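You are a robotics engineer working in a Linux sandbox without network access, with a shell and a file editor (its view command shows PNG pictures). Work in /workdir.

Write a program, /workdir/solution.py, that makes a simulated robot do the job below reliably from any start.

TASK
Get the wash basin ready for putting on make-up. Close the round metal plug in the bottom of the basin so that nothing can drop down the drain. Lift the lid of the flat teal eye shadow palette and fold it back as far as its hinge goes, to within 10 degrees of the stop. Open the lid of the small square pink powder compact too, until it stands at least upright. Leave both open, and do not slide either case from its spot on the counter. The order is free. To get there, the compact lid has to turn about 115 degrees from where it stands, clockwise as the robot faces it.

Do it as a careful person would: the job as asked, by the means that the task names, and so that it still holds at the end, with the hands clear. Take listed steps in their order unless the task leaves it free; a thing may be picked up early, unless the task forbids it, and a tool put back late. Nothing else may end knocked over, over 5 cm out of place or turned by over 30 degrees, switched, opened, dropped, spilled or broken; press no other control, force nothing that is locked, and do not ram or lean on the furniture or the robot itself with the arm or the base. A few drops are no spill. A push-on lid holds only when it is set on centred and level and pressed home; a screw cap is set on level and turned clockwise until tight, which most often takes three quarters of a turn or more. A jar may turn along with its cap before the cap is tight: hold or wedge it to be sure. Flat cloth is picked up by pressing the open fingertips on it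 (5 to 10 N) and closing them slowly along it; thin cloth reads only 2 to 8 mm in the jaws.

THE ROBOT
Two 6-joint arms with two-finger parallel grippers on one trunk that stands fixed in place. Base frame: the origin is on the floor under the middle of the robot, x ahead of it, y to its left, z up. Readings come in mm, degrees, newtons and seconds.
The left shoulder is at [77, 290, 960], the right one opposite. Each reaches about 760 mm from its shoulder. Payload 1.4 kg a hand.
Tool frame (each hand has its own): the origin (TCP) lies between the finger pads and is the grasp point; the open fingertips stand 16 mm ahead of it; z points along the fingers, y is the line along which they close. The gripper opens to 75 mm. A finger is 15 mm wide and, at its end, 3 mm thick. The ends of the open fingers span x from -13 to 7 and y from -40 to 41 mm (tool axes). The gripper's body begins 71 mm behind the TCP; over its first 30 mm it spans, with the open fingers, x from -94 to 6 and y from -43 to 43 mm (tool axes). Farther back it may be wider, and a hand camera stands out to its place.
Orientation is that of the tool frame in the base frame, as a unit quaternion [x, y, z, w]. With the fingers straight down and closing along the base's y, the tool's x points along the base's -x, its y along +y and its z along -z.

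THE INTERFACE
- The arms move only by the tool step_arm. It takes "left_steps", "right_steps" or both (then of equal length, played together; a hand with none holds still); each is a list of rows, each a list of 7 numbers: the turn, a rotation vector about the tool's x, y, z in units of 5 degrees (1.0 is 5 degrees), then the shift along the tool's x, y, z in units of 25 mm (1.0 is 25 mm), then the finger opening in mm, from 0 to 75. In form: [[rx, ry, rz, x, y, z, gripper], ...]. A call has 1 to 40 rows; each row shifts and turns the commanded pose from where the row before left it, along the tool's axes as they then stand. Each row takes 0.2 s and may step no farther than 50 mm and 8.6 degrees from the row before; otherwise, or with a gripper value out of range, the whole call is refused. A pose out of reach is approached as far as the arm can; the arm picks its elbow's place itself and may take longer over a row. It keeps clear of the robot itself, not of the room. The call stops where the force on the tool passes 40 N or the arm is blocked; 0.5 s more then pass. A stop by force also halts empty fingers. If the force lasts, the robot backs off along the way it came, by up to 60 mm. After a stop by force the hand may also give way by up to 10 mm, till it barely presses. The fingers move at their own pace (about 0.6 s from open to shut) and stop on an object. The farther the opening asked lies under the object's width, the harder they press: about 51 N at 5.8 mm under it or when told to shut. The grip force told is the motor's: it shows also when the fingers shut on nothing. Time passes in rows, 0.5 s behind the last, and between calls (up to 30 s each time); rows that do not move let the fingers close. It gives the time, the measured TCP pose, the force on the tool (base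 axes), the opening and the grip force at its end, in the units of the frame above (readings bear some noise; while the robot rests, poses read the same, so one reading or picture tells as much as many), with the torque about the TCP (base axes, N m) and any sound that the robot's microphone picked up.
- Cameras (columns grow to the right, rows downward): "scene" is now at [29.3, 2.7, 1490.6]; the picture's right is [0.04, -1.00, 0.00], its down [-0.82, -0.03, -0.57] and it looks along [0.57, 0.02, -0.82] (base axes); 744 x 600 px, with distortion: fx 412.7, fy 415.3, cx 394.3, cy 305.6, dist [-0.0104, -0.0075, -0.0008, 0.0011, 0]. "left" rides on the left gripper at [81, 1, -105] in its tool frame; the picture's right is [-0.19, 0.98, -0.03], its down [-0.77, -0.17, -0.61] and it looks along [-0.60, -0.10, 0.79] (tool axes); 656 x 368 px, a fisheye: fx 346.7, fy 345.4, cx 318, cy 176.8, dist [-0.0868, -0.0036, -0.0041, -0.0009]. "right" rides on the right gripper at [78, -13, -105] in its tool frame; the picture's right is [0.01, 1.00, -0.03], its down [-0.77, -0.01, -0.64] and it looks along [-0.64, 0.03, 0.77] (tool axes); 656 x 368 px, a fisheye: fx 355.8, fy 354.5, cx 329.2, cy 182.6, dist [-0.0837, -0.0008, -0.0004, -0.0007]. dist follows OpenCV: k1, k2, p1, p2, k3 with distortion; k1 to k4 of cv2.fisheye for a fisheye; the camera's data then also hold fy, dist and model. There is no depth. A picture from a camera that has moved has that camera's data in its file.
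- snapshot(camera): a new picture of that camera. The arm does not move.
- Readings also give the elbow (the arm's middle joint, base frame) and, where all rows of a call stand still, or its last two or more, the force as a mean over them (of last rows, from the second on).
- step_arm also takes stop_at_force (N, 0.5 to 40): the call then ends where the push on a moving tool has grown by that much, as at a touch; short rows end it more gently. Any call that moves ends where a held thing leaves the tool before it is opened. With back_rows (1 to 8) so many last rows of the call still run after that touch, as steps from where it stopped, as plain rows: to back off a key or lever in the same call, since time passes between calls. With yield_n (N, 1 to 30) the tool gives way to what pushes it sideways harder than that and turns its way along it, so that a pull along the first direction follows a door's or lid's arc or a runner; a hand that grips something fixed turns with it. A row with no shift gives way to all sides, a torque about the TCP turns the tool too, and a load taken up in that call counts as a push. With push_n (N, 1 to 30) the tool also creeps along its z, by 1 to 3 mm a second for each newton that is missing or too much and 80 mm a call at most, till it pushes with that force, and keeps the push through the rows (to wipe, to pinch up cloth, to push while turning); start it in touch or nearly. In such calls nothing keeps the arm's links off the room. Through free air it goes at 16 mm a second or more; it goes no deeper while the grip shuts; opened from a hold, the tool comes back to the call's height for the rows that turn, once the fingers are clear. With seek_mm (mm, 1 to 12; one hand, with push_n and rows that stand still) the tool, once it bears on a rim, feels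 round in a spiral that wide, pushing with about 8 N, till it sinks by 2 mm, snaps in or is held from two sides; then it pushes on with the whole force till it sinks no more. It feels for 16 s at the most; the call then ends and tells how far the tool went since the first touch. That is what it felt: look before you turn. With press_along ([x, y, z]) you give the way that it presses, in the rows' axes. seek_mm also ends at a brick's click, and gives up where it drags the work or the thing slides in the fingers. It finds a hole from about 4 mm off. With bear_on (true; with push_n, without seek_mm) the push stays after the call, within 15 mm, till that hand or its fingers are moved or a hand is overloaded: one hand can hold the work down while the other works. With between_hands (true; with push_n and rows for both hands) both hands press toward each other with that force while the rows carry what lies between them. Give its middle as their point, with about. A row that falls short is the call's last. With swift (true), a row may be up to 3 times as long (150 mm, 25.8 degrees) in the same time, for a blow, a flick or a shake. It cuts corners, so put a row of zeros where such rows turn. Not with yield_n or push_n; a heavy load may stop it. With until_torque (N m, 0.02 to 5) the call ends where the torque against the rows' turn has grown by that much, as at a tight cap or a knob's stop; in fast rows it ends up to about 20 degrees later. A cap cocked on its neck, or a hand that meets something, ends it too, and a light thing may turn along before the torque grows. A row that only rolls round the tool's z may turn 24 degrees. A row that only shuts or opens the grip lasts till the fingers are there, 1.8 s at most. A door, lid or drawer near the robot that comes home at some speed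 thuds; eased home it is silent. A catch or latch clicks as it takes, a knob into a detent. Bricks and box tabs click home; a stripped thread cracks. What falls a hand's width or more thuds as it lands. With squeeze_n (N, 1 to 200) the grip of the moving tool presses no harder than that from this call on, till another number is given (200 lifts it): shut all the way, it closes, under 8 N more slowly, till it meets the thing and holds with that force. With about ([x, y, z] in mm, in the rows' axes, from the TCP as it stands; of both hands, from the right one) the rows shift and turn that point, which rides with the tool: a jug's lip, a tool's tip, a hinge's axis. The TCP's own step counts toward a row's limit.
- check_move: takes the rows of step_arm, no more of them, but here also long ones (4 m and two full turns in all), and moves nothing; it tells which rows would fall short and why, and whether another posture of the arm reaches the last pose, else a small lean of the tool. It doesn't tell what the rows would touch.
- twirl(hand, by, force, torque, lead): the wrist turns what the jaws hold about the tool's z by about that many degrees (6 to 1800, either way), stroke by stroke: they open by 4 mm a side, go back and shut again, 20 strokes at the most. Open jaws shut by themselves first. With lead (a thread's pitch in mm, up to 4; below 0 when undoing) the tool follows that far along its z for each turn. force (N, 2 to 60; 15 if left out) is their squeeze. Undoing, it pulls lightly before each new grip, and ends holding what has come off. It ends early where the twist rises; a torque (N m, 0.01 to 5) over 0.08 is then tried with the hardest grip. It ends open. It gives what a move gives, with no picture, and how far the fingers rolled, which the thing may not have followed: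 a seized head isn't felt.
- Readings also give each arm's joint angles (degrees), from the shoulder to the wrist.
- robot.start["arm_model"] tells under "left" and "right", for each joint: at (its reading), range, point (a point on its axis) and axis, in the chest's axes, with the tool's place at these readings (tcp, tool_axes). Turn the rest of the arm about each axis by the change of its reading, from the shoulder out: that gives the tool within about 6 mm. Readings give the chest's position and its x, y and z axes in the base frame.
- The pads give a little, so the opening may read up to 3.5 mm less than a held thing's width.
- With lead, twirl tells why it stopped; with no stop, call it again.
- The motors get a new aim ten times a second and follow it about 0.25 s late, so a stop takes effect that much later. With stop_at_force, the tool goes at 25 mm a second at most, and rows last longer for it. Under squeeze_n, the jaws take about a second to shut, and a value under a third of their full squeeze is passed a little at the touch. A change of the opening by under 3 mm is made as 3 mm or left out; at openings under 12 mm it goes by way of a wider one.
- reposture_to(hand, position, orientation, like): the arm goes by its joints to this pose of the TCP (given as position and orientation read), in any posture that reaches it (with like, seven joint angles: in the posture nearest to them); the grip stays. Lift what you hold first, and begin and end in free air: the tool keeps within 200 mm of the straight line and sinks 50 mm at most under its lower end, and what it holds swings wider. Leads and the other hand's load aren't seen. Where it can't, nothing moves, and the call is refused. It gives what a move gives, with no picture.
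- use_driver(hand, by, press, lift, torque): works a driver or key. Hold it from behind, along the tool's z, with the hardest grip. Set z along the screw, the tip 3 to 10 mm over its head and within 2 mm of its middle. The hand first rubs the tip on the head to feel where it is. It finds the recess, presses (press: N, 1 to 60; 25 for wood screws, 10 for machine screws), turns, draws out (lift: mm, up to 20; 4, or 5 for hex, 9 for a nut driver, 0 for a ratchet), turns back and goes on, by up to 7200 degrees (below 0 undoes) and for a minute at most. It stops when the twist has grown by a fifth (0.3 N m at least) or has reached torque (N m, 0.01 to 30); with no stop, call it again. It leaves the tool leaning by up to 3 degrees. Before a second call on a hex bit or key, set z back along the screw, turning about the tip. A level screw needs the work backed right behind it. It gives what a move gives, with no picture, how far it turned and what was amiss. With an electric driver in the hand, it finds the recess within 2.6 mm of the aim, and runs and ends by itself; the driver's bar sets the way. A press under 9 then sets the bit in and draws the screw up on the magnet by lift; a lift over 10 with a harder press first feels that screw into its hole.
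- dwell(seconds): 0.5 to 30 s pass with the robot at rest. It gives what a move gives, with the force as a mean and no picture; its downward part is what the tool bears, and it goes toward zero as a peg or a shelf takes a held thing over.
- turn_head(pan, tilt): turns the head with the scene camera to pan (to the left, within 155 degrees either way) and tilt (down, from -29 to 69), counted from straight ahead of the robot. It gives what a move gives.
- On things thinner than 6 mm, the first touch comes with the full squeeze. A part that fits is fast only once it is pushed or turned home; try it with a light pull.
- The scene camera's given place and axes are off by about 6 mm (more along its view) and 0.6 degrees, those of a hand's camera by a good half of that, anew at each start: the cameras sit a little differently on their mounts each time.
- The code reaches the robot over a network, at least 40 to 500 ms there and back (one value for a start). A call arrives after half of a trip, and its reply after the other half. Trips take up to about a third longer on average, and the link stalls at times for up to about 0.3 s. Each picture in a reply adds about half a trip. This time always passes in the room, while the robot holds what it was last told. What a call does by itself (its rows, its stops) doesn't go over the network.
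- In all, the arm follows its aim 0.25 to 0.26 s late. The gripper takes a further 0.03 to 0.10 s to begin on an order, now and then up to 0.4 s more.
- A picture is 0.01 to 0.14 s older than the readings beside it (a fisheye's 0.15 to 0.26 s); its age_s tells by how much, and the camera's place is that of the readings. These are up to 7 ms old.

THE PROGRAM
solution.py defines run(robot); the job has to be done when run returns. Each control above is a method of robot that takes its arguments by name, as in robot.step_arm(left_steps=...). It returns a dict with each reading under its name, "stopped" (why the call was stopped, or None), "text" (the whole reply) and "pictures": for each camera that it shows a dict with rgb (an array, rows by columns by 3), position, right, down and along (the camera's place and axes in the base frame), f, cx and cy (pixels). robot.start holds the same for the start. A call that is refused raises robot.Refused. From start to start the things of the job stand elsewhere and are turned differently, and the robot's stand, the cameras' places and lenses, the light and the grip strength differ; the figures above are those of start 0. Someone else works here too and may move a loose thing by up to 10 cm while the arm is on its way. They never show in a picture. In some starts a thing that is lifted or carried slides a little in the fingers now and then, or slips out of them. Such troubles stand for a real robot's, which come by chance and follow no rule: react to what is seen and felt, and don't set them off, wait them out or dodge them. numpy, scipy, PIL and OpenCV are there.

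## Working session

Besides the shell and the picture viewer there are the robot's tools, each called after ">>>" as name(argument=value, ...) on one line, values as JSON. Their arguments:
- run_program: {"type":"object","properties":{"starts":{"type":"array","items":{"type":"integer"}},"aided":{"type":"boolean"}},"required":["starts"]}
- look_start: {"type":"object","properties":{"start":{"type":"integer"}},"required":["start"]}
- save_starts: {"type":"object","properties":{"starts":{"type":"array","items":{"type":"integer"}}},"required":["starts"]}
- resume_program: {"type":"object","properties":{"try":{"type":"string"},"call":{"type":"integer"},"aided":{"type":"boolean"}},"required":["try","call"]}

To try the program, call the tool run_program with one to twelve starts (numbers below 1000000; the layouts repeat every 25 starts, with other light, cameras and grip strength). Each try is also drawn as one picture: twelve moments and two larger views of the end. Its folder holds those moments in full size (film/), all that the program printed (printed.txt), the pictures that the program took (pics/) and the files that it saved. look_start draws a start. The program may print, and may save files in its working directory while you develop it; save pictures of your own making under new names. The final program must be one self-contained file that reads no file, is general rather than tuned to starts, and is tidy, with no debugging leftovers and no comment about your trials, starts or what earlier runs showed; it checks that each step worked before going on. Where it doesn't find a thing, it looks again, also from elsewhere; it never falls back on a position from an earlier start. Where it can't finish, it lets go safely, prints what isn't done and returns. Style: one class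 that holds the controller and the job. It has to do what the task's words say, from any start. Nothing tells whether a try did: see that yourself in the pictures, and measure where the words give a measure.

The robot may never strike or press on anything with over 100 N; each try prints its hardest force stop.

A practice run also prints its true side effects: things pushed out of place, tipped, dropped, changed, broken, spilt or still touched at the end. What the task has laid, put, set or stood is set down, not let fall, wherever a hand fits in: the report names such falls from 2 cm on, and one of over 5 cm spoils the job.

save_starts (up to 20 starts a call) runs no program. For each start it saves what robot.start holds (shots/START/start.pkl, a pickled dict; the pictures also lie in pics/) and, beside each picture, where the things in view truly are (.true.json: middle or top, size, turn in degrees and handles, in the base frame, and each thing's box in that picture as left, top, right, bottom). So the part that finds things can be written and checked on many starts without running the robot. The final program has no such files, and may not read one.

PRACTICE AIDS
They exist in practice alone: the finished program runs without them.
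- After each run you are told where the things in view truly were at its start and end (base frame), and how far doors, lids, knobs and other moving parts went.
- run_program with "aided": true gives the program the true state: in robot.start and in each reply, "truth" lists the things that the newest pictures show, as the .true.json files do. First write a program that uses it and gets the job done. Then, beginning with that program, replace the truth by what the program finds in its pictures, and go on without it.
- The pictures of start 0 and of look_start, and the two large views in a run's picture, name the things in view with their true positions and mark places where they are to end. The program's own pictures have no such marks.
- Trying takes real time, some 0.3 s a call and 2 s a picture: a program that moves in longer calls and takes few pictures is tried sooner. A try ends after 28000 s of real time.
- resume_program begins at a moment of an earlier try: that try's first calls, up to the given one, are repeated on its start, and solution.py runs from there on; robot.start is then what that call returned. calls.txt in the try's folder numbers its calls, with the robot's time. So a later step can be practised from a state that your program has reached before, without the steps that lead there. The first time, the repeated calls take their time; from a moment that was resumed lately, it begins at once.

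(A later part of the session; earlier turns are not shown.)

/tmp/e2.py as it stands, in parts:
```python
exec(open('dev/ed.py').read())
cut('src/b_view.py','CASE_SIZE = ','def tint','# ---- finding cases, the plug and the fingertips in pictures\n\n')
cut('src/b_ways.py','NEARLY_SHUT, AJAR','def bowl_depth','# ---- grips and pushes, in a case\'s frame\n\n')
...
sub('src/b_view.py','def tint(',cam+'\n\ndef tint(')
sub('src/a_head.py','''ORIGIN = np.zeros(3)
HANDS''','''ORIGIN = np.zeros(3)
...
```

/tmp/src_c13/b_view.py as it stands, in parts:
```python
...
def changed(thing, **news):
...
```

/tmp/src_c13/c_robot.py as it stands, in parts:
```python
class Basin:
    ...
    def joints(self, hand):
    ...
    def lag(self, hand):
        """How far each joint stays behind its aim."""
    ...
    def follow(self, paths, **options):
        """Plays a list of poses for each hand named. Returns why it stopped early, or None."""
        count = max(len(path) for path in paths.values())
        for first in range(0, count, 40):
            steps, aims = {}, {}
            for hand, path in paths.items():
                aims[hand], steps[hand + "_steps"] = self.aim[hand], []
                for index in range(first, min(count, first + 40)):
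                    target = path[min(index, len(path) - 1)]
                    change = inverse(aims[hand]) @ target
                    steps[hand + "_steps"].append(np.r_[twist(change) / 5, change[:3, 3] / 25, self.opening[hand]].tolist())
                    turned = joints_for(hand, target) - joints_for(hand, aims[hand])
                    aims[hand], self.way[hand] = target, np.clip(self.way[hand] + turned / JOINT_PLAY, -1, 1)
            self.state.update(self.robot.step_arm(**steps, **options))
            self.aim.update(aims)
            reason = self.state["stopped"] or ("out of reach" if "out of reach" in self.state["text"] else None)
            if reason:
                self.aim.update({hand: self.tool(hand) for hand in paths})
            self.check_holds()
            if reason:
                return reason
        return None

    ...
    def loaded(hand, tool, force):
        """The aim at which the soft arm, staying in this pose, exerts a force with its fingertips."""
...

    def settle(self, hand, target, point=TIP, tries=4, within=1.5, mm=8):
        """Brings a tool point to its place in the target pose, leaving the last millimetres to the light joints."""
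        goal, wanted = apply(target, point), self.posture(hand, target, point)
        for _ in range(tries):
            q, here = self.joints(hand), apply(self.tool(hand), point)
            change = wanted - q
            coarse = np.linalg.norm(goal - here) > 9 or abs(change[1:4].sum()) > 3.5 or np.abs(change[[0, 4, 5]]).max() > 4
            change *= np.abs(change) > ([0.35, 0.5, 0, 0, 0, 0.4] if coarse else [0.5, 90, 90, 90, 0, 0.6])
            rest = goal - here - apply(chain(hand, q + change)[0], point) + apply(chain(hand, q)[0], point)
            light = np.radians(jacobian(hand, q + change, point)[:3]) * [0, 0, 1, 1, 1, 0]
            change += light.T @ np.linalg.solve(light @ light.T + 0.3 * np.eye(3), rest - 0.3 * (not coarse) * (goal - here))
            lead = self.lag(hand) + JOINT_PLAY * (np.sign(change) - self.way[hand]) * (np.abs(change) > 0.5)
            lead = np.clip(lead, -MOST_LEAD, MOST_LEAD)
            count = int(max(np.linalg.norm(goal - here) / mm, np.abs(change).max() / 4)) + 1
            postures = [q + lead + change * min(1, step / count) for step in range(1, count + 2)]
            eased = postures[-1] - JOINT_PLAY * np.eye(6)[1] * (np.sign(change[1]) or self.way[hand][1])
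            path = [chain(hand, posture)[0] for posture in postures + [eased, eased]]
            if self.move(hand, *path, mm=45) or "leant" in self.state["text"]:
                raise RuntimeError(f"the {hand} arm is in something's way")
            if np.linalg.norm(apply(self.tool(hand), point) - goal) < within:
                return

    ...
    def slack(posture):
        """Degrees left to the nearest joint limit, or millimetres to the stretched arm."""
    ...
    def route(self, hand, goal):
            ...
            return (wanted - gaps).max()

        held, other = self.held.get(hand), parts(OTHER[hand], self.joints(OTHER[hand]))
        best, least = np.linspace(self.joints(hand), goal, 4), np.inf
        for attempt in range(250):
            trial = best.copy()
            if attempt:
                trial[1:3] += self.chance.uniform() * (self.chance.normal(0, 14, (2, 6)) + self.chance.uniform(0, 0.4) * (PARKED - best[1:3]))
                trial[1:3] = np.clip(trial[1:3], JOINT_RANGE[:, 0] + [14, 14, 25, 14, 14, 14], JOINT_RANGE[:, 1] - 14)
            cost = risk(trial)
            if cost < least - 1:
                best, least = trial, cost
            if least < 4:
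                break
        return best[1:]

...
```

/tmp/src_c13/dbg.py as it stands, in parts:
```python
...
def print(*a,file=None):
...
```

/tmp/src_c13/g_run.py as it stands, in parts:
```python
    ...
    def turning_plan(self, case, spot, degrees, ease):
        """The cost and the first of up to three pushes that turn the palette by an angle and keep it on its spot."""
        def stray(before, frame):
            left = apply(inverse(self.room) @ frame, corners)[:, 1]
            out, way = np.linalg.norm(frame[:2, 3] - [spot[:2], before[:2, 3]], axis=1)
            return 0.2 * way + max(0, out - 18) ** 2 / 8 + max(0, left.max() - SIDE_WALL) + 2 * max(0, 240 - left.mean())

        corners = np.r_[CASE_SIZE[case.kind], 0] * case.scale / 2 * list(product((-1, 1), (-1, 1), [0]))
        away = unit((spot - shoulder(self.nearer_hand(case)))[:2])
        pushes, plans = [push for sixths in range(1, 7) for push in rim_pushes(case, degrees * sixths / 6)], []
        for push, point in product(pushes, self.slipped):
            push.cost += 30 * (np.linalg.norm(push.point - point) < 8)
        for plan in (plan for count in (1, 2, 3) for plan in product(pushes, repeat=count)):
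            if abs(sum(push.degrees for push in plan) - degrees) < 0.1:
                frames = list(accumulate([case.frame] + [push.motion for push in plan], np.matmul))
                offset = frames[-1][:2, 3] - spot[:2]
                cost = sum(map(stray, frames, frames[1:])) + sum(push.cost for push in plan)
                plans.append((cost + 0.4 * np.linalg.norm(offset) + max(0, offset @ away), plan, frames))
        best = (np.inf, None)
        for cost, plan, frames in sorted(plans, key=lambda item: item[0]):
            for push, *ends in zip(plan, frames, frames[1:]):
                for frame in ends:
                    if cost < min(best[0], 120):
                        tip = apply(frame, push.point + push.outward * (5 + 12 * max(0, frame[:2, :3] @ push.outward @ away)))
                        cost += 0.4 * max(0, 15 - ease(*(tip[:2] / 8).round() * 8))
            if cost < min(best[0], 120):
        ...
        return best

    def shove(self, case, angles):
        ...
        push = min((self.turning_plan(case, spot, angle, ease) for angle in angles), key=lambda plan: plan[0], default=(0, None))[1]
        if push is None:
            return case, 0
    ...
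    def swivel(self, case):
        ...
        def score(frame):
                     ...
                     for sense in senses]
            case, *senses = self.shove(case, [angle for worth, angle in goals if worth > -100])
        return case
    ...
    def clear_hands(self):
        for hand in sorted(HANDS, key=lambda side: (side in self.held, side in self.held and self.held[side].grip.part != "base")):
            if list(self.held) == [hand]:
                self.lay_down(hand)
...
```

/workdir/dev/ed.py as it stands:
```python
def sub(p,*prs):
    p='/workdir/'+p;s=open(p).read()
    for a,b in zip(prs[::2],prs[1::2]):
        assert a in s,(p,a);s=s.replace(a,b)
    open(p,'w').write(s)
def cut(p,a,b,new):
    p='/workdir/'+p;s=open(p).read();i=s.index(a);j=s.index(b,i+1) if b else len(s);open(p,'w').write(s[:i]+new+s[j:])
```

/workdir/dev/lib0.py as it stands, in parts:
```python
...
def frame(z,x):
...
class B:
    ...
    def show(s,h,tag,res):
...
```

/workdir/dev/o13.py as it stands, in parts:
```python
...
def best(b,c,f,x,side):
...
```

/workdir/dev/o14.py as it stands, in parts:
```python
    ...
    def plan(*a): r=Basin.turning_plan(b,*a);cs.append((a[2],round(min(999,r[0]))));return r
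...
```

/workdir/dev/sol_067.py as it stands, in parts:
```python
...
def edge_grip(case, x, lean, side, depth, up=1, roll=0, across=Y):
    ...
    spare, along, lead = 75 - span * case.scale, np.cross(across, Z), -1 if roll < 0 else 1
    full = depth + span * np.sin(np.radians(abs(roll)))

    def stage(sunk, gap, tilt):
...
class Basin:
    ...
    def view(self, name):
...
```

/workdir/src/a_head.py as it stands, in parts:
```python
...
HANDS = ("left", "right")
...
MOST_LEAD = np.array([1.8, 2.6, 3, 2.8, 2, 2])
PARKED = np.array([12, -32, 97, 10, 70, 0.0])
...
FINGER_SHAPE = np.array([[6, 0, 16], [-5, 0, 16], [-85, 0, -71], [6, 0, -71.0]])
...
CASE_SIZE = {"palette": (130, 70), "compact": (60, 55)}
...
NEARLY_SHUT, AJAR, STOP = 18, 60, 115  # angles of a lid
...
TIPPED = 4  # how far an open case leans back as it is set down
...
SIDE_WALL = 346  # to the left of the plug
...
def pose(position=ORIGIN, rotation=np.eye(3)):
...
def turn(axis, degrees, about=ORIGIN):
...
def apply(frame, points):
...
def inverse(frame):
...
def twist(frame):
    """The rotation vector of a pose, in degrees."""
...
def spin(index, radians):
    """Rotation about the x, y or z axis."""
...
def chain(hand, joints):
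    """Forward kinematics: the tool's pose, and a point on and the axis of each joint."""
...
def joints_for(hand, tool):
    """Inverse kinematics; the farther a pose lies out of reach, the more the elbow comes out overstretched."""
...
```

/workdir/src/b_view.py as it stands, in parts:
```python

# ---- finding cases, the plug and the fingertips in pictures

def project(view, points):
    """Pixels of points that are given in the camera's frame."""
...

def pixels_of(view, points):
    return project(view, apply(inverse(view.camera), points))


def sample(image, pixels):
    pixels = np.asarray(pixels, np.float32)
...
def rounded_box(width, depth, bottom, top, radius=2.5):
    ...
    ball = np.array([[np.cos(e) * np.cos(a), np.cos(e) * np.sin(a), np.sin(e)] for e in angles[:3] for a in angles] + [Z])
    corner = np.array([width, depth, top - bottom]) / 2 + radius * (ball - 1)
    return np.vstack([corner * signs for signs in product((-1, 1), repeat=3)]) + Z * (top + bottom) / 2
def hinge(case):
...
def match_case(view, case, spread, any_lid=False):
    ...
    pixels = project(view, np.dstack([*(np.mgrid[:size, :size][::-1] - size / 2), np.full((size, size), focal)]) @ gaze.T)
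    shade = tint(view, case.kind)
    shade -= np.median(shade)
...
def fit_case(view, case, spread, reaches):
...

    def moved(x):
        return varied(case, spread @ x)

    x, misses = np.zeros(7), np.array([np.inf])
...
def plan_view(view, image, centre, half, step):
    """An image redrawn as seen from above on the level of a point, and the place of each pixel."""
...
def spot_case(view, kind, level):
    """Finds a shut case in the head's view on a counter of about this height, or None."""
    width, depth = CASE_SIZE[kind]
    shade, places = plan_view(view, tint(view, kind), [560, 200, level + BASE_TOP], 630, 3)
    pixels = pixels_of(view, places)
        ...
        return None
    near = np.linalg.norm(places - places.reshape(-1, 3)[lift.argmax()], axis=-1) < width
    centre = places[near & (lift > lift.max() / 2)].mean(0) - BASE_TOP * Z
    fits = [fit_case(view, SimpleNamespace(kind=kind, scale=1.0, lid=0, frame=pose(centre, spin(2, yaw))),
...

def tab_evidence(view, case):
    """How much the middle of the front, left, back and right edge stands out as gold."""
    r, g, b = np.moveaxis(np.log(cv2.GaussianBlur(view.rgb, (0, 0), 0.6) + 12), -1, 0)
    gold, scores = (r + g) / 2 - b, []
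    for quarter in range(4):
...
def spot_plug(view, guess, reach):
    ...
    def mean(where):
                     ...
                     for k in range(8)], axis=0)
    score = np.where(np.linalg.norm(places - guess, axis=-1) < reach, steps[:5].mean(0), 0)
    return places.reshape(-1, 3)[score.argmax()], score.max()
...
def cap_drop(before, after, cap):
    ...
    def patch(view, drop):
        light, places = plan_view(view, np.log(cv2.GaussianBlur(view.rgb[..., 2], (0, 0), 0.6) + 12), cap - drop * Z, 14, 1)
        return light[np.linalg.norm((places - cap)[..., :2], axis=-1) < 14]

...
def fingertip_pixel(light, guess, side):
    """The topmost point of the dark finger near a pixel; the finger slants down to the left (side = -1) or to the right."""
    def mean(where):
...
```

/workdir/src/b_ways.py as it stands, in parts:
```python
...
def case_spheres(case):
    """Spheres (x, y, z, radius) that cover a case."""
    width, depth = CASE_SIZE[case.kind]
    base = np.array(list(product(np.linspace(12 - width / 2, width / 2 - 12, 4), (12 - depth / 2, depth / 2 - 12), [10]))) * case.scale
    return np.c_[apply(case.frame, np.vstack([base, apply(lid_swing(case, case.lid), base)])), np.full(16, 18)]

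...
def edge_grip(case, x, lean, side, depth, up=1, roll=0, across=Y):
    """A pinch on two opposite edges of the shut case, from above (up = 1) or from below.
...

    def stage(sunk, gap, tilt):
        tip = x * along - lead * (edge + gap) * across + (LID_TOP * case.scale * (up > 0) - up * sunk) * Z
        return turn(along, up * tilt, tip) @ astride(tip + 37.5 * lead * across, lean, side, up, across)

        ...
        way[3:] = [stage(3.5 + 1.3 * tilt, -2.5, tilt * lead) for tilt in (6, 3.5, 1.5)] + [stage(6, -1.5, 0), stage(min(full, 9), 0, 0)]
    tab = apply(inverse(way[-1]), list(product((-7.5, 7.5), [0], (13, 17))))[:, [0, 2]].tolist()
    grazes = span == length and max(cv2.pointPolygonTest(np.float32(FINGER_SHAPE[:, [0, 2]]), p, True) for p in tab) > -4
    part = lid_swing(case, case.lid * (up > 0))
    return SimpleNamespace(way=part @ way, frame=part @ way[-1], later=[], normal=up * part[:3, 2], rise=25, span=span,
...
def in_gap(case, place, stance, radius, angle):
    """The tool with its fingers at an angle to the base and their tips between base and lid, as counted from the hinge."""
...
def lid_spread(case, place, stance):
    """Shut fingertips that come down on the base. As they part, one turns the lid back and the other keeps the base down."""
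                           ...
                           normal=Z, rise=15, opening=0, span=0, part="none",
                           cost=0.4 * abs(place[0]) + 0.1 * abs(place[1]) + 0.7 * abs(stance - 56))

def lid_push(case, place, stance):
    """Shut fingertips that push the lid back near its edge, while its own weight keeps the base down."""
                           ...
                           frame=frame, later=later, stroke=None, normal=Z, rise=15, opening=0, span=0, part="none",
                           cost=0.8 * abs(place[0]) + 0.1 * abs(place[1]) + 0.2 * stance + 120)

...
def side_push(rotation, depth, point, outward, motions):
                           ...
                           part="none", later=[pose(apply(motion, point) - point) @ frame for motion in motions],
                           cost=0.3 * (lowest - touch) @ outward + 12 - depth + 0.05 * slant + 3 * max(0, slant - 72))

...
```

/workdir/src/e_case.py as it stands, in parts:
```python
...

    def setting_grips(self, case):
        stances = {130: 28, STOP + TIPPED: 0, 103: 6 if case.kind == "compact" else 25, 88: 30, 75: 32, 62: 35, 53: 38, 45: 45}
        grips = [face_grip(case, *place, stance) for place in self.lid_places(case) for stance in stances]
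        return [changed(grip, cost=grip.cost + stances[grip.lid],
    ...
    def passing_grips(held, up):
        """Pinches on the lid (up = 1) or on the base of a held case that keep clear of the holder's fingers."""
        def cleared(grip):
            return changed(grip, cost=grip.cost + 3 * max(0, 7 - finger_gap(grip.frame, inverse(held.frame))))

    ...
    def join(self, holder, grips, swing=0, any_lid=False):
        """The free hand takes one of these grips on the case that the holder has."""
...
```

```bash
cd /workdir && python - <<'E'
exec(open('dev/ed.py').read())
H='# ---- finding cases, the plug and the fingertips in pictures\n\n'
sub('src/b_view.py',H,'','def project(',H+'def project(','def sample(','''def pixels_of(view, points):
    return project(view, apply(inverse(view.camera), points))


def sample(''')
s=open('/tmp/e2.py').read()
exec(s[s.index("sub('src/a_head.py','''ORIGIN"):])
E
cat > src/final.py <<'E'
import glob,sys
parts=[open(f).read().strip('\n') for f in sorted(glob.glob('/workdir/src/[a-z]_*.py'))]
out=''
for p in parts: out+=('' if not out else '\n\n' if p.startswith(' ') else '\n\n\n')+p
open(sys.argv[1],'w').write(out+'\n')
E
sed -i 's#cat src/\[a-z\]_\*.py src/dbg.py dev/$1.py > solution.py#python src/final.py /tmp/final.py; cat /tmp/final.py src/dbg.py dev/$1.py > solution.py#' src/mk && src/mk j6
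```

```text
undefined: set() unused: {'time'}
```

```bash
cd /workdir && cat > dev/wrap.py <<'E'
import ast,glob,io,tokenize
for f in sorted(glob.glob('/workdir/src/[a-z]_*.py')):
    for _ in range(2):
        src=open(f).read();lines=src.split('\n');stack=[];cands={};prev=None
        for t in tokenize.generate_tokens(io.StringIO(src).readline):
            r,c=t.start
            if stack and prev and prev.end[0]==r and t.type not in(tokenize.NL,tokenize.COMMENT) and len(lines[r-1])>120:
                kind=0 if t.string=='for' else 1 if prev.string==',' and not stack[-1][1] else 3 if t.string in'+-' and c>prev.end[1] and prev.string not in',(=' else None
                col=stack[-1][0]
                if kind is not None and prev.end[1]<=120 and col+len(lines[r-1])-c<=120: cands.setdefault(r,[]).append((len(stack),kind,-c,col))
            if t.string=='for' and stack: stack[-1][1]=True
            if t.type==tokenize.OP and t.string in'([{': stack.append([c+1,False])
            if t.type==tokenize.OP and t.string in')]}': stack.pop()
            prev=t
        for r,cs in cands.items():
            d,k,c,col=min(cs)
            if d==1 and col<50: l=lines[r-1];lines[r-1]=l[:-c].rstrip()+'\n'+' '*col+l[-c:];print(lines[r-1])
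        open(f,'w').write('\n'.join(lines))
E
cp /tmp/final.py /tmp/before.py; python dev/wrap.py; python src/final.py /tmp/final.py; python -c "
import ast;print(ast.dump(ast.parse(open('/tmp/final.py').read()))==ast.dump(ast.parse(open('/tmp/before.py').read())))"; echo LEFT; awk 'length>120 {print}' src/[a-z]_*.py
```

```text
    ball = np.array([[np.cos(e) * np.cos(a), np.cos(e) * np.sin(a), np.sin(e)] for e in angles[:3] for a in angles]
                    + [Z])
    pixels = project(view,
                     np.dstack([*(np.mgrid[:size, :size][::-1] - size / 2), np.full((size, size), focal)]) @ gaze.T)
    votes = sample(np.clip((shade - 0.22) / 0.12, -1, 1) * lit,
                   pixels) * (np.abs(pixels / shade.shape[::-1] - 0.5) < 0.5).all(-1)
    around = cv2.resize(cv2.medianBlur(cv2.resize(shade, None, fx=0.1, fy=0.1, interpolation=cv2.INTER_AREA), 5),
                        shade.shape[::-1])
    return changed(case, scale=scale,
                   frame=pose(eye + (case.frame[:3, 3] - eye) * scale / case.scale, case.frame[:3, :3]))
        light, places = plan_view(view, np.log(cv2.GaussianBlur(view.rgb[..., 2], (0, 0), 0.6) + 12), cap - drop * Z,
                                  14, 1)
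        way[:1] = [stage(-10, 6, 11 * lead), stage(8, 6, 11 * lead), stage(8, -1.5, 11 * lead),
                   stage(max(full, 10), -1.5, roll)]
        way[3:] = [stage(3.5 + 1.3 * tilt, -2.5, tilt * lead)
                   for tilt in (6, 3.5, 1.5)] + [stage(6, -1.5, 0), stage(min(full, 9), 0, 0)]
    grazes = span == length and max(cv2.pointPolygonTest(np.float32(FINGER_SHAPE[:, [0, 2]]), p, True)
                                    for p in tab) > -4
                           opening=40, part="faces", lid=lid, place=(x, lean, side),
                           cost=0.1 * abs(lean) + 0.3 * abs(x))
    way = [in_gap(case, place, stance, *at)
           for at in ((depth + 18, case.lid / 2), (out + 12, min(25, case.lid / 2)), (out, 0))]
    return SimpleNamespace(way=way, frame=frame, later=[pose((span - 6) / 2 * apart) @ frame],
                           stroke=(span - 6) * apart,
    frame, *later = (in_gap(case, place, stance + (STOP - angle) / 4, lever, angle)
                     for angle in np.linspace(case.lid - 13, STOP + 2, 7))
    return SimpleNamespace(way=[pose((depth + 12) * Z) @ before, before], frame=before, normal=Z, rise=20, opening=0,
                           span=0,
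                    steps[hand
                          + "_steps"].append(np.r_[twist(change) / 5, change[:3, 3] / 25, self.opening[hand]].tolist())
            coarse = np.linalg.norm(goal
                                    - here) > 9 or abs(change[1:4].sum()) > 3.5 or np.abs(change[[0, 4, 5]]).max() > 4
            change += light.T @ np.linalg.solve(light @ light.T + 0.3 * np.eye(3),
                                                rest - 0.3 * (not coarse) * (goal - here))
        motor = apply(pose(points[4], axes(-MIRROR[hand] * directions[4], directions[3])),
                      list(product((-17, 17), (-17, 17), [81])))
                self.aim[hand] = chain(hand,
                                       self.joints(hand) + np.clip(self.lag(hand), -MOST_LEAD / 2, MOST_LEAD / 2))[0]
        return product((0,) if case.kind == "compact" else (0, -end / 2, end / 2, -end, end), range(-70, 71, 5),
                       (1, -1))
        stances = {130: 28, STOP + TIPPED: 0, 103: 6 if case.kind == "compact" else 25, 88: 30, 75: 32, 62: 35, 53: 38,
                   45: 45}
            paths[hand] = [self.aim[hand] @ held.frame @ lid_swing(held, swing) @ inverse(held.frame)
                           for swing in swings]
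                        tip = apply(frame,
                                    push.point + push.outward * (5 + 12 * max(0, frame[:2, :3] @ push.outward @ away)))
        push = min((self.turning_plan(case, spot, angle, ease) for angle in angles), key=lambda plan: plan[0],
                   default=(0, None))[1]
True
LEFT
        return case.scale * np.vstack([np.c_[ring * (half - rim), [z] * 4] for rim, z in ((0, outer), (0, inner), (3, inner))])
    steps = np.sort([mean((radius > 10) & (radius < 24) & (sector == k)) - mean((radius > 28) & (radius < 42) & (sector == k))
    """The middle of the drain's flange on the level guessed, its seeming size, and how clearly its rim and the cap's show."""
    """The topmost point of the dark finger near a pixel; the finger slants down to the left (side = -1) or to the right."""
    seen = np.array([fingertip_pixel(light, *guess) for guess in zip(project(view, apply(inverse(mount), tips)), (-1, 1))])
    base = np.array(list(product(np.linspace(12 - width / 2, width / 2 - 12, 4), (12 - depth / 2, depth / 2 - 12), [10]))) * case.scale
    full, edge = depth + span * np.sin(np.radians(abs(roll))), case.scale * (length / 2 if lead > 0 else span - length / 2)
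    """The tool with its fingers at an angle to the base and their tips between base and lid, as counted from the hinge."""
    """Shut fingertips that come down on the base. As they part, one turns the lid back and the other keeps the base down."""
    return SimpleNamespace(way=[in_gap(case, place, stance + (STOP + 13 - case.lid) / 4, lever + 32, case.lid / 2), frame],
        self.follow({side: [self.loaded(side, self.aim[side], share * (force if side == hand else -force)) for share in shares]
        """The joints for a pose. Where it is just out of reach, the tool tilts about a point, mostly in the jaws' plane."""
        for azimuth, elevation, roll, more in product(range(0, 360, 20), (40, 50, 60, 70), (-60, -30, 0, 30, 60), (0, 60)):
            gone = np.cumsum(np.repeat(np.abs(np.diff(stations, axis=0)).max(1), 10) / 9 * (np.arange(len(gaps)) % 10 > 0))[:, None]
                trial[1:3] += self.chance.uniform() * (self.chance.normal(0, 14, (2, 6)) + self.chance.uniform(0, 0.4) * (PARKED - best[1:3]))
        return [lid_spread(case, *way) for way in product(places, (33, 38, 44, 50, 56, 63, 70))] + [lid_push(case, *way) for way in pushes]
        return [min((cleared(edge_grip(held, x, lean, side, depth, up, roll)) for x in places), key=lambda grip: grip.cost)
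                if gap > 0 and score > best.score and all(self.slack(joints_for(hand, frame @ tool)) > 2 for tool in grip.way):
            return 0.2 * way + max(0, out - 18) ** 2 / 8 + max(0, left.max() - SIDE_WALL) + 2 * max(0, 240 - left.mean())
        """Makes the first push toward the easiest of these turns. Returns the palette as it then lies and the turn's sense."""
            goals = [max((score(home @ turn(Z, sense * angle)) - angle, sense * (angle + 4)) for angle in range(10, 91, 5))
        """Parts the fingers and shuts them again; the lower tip presses down where it is while the upper one makes the stroke."""
        for hand in sorted(HANDS, key=lambda side: (side in self.held, side in self.held and self.held[side].grip.part != "base")):
```

```bash
cd /workdir && python - <<'E'
exec(open('dev/ed.py').read())
f='src/b_view.py'
cut(f,'    ball = np.array(','    corner =','''    ball = np.array([spin(2, around) @ spin(1, -up) @ X for up in angles[:3] for around in angles] + [Z])
''')
cut(f,'        return case.scale * np.vstack([np.c_[ring','\n\n    sight','''        rings = (0, outer), (0, inner), (3, inner)
        return case.scale * np.vstack([np.c_[ring * (half - rim), [z] * 4] for rim, z in rings])''')
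cut(f,'    pixels = project(view,\n','    shade = tint','''    rays = np.dstack([*(np.mgrid[:size, :size][::-1] - size / 2), np.full((size, size), focal)])
    pixels = project(view, rays @ gaze.T)
''')
cut(f,'    votes = sample(','    worth =','''    shown = (np.abs(pixels / shade.shape[::-1] - 0.5) < 0.5).all(-1)
    votes = sample(np.clip((shade - 0.22) / 0.12, -1, 1) * lit, pixels) * shown
''')
cut(f,'    around = cv2.resize(','    lift =','''    coarse = cv2.resize(shade, None, fx=0.1, fy=0.1, interpolation=cv2.INTER_AREA)
    around = cv2.resize(cv2.medianBlur(coarse, 5), shade.shape[::-1])
''')
cut(f,'    return changed(case, scale=scale,\n','\n\n\ndef tab_ev','''    position = eye + (case.frame[:3, 3] - eye) * scale / case.scale
    return changed(case, scale=scale, frame=pose(position, case.frame[:3, :3]))''')
cut(f,'        light, places = plan_view(view, np.log(cv2.Gauss','        return light[','''        blue = cv2.GaussianBlur(view.rgb[..., 2], (0, 0), 0.6)
        light, places = plan_view(view, np.log(blue + 12), cap - drop * Z, 14, 1)
''')
cut(f,'    steps = np.sort([mean','    score = np.where','''    disc, bowl = (radius > 10) & (radius < 24), (radius > 28) & (radius < 42)
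    steps = np.sort([mean(disc & (sector == k)) - mean(bowl & (sector == k)) for k in range(8)], axis=0)
''')
cut(f,'    seen = np.array([fingertip','\n\n    def moved','''    guesses = project(view, apply(inverse(mount), tips))
    seen = np.array([fingertip_pixel(light, guess, side) for guess, side in zip(guesses, (-1, 1))])''')
sub(f,"its seeming size, and how clearly its rim and the cap's show.","its seeming size, and how clearly it shows.",
"near a pixel; the finger slants down to the left (side = -1) or to the right.","near a pixel; it slants down to the left (side = -1) or to the right.")
E
```

```text
(no output)
```

```bash
cd /workdir && python - <<'E'
exec(open('dev/ed.py').read())
f='src/b_ways.py'
cut(f,'    width, depth = CASE_SIZE[case.kind]\n    base =','    return np.c_[apply','''    x, y = np.divide(CASE_SIZE[case.kind], 2) - 12
    base = np.array(list(product(np.linspace(-x, x, 4), (-y, y), [10]))) * case.scale
''')
cut(f,'    full, edge = depth','\n\n    def stage','''    full = depth + span * np.sin(np.radians(abs(roll)))
    edge = case.scale * (length / 2 if lead > 0 else span - length / 2)''')
cut(f,'        way[3:] = [stage','    tab = apply','''        way[3:] = [stage(3.5 + 1.3 * tilt, -2.5, tilt * lead) for tilt in (6, 3.5, 1.5)]
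        way += [stage(6, -1.5, 0), stage(min(full, 9), 0, 0)]
''')
cut(f,'    grazes = span','    part = lid_swing','''    finger = np.float32(FINGER_SHAPE[:, [0, 2]])
    grazes = span == length and max(cv2.pointPolygonTest(finger, corner, True) for corner in tab) > -4
''')
cut(f,'    return SimpleNamespace(way=way, frame=frame, later=[pose((span','                           cost=0.4','''    stroke = (span - 6) * apart
    return SimpleNamespace(way=way, frame=frame, later=[pose(stroke / 2) @ frame], stroke=stroke,
                           normal=Z, rise=15, opening=0, span=0, part="none",
''')
cut(f,'    return SimpleNamespace(way=[in_gap','                           cost=0.8','''    outside = in_gap(case, place, stance + (STOP + 13 - case.lid) / 4, lever + 32, case.lid / 2)
    return SimpleNamespace(way=[outside, frame], frame=frame, later=later, stroke=None,
                           normal=Z, rise=15, opening=0, span=0, part="none",
''')
cut(f,'    return SimpleNamespace(way=[pose((depth + 12)','                           cost=0.3','''    later = [pose(apply(motion, point) - point) @ frame for motion in motions]
    return SimpleNamespace(way=[pose((depth + 12) * Z) @ before, before], frame=before, later=later,
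                           normal=Z, rise=20, opening=0, span=0, part="none",
''')
sub(f,"and their tips between base and lid, as counted from the hinge.","and their tips at a radius and angle from the hinge.",
"come down on the base. As they part, one turns the lid back and the other keeps the base down.","come down on the base. As they part, one turns the lid and the other holds the base.")
E
```

```text
(no output)
```

```bash
cd /workdir && python - <<'E'
exec(open('dev/ed.py').read())
f='src/c_robot.py'
cut(f,'                    steps[hand\n','                    turned =','''                    row = np.r_[twist(change) / 5, change[:3, 3] / 25, self.opening[hand]]
                    steps[hand + "_steps"].append(row.tolist())
''')
cut(f,'            coarse = np','            change *=','''            miss = np.linalg.norm(goal - here)
            coarse = miss > 9 or abs(change[1:4].sum()) > 3.5 or np.abs(change[[0, 4, 5]]).max() > 4
''')
cut(f,'                self.aim[hand] = chain(hand,\n','                return\n','''                lead = np.clip(self.lag(hand), -MOST_LEAD / 2, MOST_LEAD / 2)
                self.aim[hand] = chain(hand, self.joints(hand) + lead)[0]
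''')
cut(f,'        self.follow({side: [self.loaded','\n\n    def settle','''        forces = {hand: force, **{holder: -force for holder in self.held}}
        self.follow({side: [self.loaded(side, self.aim[side], share * forces[side]) for share in shares]
                     for side in forces})''')
cut(f,'        for azimuth, elevation, roll, more','            sight =','''        choices = product(range(0, 360, 20), (40, 50, 60, 70), (-60, -30, 0, 30, 60), (0, 60))
        for azimuth, elevation, roll, more in choices:
''')
cut(f,'            gone = np.cumsum','            wanted =','''            strides = np.repeat(np.abs(np.diff(stations, axis=0)).max(1), 10) / 9
            gone = np.cumsum(strides * (np.arange(len(gaps)) % 10 > 0))[:, None]
''')
cut(f,'                trial[1:3] += self','                trial[1:3] = np.clip','''                size, scatter = self.chance.uniform(), self.chance.normal(0, 14, (2, 6))
                trial[1:3] += size * (scatter + self.chance.uniform(0, 0.4) * (PARKED - best[1:3]))
''')
sub(f,'count = int(max(np.linalg.norm(goal - here) / mm,','count = int(max(miss / mm,',
"The joints for a pose. Where it is just out of reach, the tool tilts about a point, mostly in the jaws' plane.","The joints for a pose. Where it is just out of reach, the tool tilts about a point.")
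E
```

```text
(no output)
```

```bash
cd /workdir && python - <<'E'
exec(open('dev/ed.py').read())
f='src/e_case.py'
cut(f,'        return product((0,) if case','\n\n    def setting_grips','''        places = (0,) if case.kind == "compact" else (0, -end / 2, end / 2, -end, end)
        return product(places, range(-70, 71, 5), (1, -1))''')
cut(f,'        stances = {130','        grips = [face_grip','''        """Pinches on the lid's faces for setting the case down, each with the lid at some angle to the counter."""
        upright = 6 if case.kind == "compact" else 25
        stances = {130: 28, STOP + TIPPED: 0, 103: upright, 88: 30, 75: 32, 62: 35, 53: 38, 45: 45}  # angle: cost
''')
cut(f,'        return [lid_spread(case','\n\n    @static','''        spreads = product(places, (33, 38, 44, 50, 56, 63, 70))
        return [lid_spread(case, *way) for way in spreads] + [lid_push(case, *way) for way in pushes]''')
cut(f,'        def cleared(grip)','            return changed(grip, cost=grip.cost + 3','''        def pinch(x, lean, side):
            grip = edge_grip(held, x, lean, side, depth, up, roll)
''')
sub(f,'cleared(edge_grip(held, x, lean, side, depth, up, roll))','pinch(x, lean, side)',
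'''                if gap > 0 and score > best.score and all(self.slack(joints_for(hand, frame @ tool)) > 2 for tool in grip.way):
''','''                in_reach = (self.slack(joints_for(hand, frame @ tool)) > 2 for tool in grip.way)
                if gap > 0 and score > best.score and all(in_reach):
''')
f='src/g_run.py'
cut(f,'                        tip = apply(frame,\n','                        cost += 0.4','''                        beyond = max(0, frame[:2, :3] @ push.outward @ away)
                        tip = apply(frame, push.point + push.outward * (5 + 12 * beyond))
''')
cut(f,'        push = min((self.turning_plan','        if push is None','''        plans = [self.turning_plan(case, spot, angle, ease) for angle in angles]
        _, push = min(plans, key=lambda plan: plan[0], default=(0, None))
''')
cut(f,'            return 0.2 * way + max','\n\n        corners','''            crowding = max(0, left.max() - SIDE_WALL) + 2 * max(0, 240 - left.mean())
            return 0.2 * way + max(0, out - 18) ** 2 / 8 + crowding''')
cut(f,'            goals = [max((score','            case, *senses','''            goals = [max((score(home @ turn(Z, sense * angle)) - angle, sense * (angle + 4))
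                         for angle in range(10, 91, 5)) for sense in senses]
''')
cut(f,'        for hand in sorted(HANDS, key','            if list(self.held)','''        """Lets go and parks the arms. Of two hands that hold a case, the one on the lid lays it down."""
        order = {hand: 1 + (held.grip.part != "base") for hand, held in self.held.items()}
        for hand in sorted(HANDS, key=lambda side: order.get(side, 0)):
''')
sub(f,"Returns the palette as it then lies and the turn's sense.","Returns the palette and the turn's sense.",
"Parts the fingers and shuts them again; the lower tip presses down where it is while the upper one makes the stroke.","Parts and shuts the fingers; the lower tip presses down in place while the upper one makes the stroke.")
E
src/mk j6; awk 'length>120' /tmp/final.py; wc -l /tmp/final.py; python dev/lint.py /tmp/final.py x; python -m pyflakes /tmp/final.py 2>&1 | head -5
```

```text
undefined: set() unused: {'time'}
1607 /tmp/final.py
unused local rounded_box corner
unused local outline shape
unused local outline keep
unused local slab ring
unused local slab half
unused local spot_case depth
unused local spot_case centre
unused local spot_plug sector
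unused local spot_plug mean
unused local spot_plug disc
unused local spot_plug bowl
unused local clamped pinch
unused local press_on shares
unused local survey heading
unused local calibrate swing
unused local setting_grips stances
unused local passing_grips places
unused local meeting stations
unused local unfold held
unused local shove ease
unused local shove motions
undefined: set() unused: set()
python3.13: No module named pyflakes
```

```bash
cd /workdir && python - <<'E'
exec(open('dev/ed.py').read())
sub('src/b_view.py','''    width, depth = CASE_SIZE[kind]
    shade, places''','''    shade, places''','axis=-1) < width\n','axis=-1) < CASE_SIZE[kind][0]\n')
E
src/mk j6; ls runs | sed 's/.*_start//' | sort -n | uniq | tr '\n' ' '
```

```text
undefined: set() unused: {'time'}
0 1 2 3 4 5 6 7 8 9 10 11 12 13 14 15 16 17 18 19 20 21 22 23 24 28 30 37 41 42 44 46 47 48 49 50 51 52 54 56 73 
```

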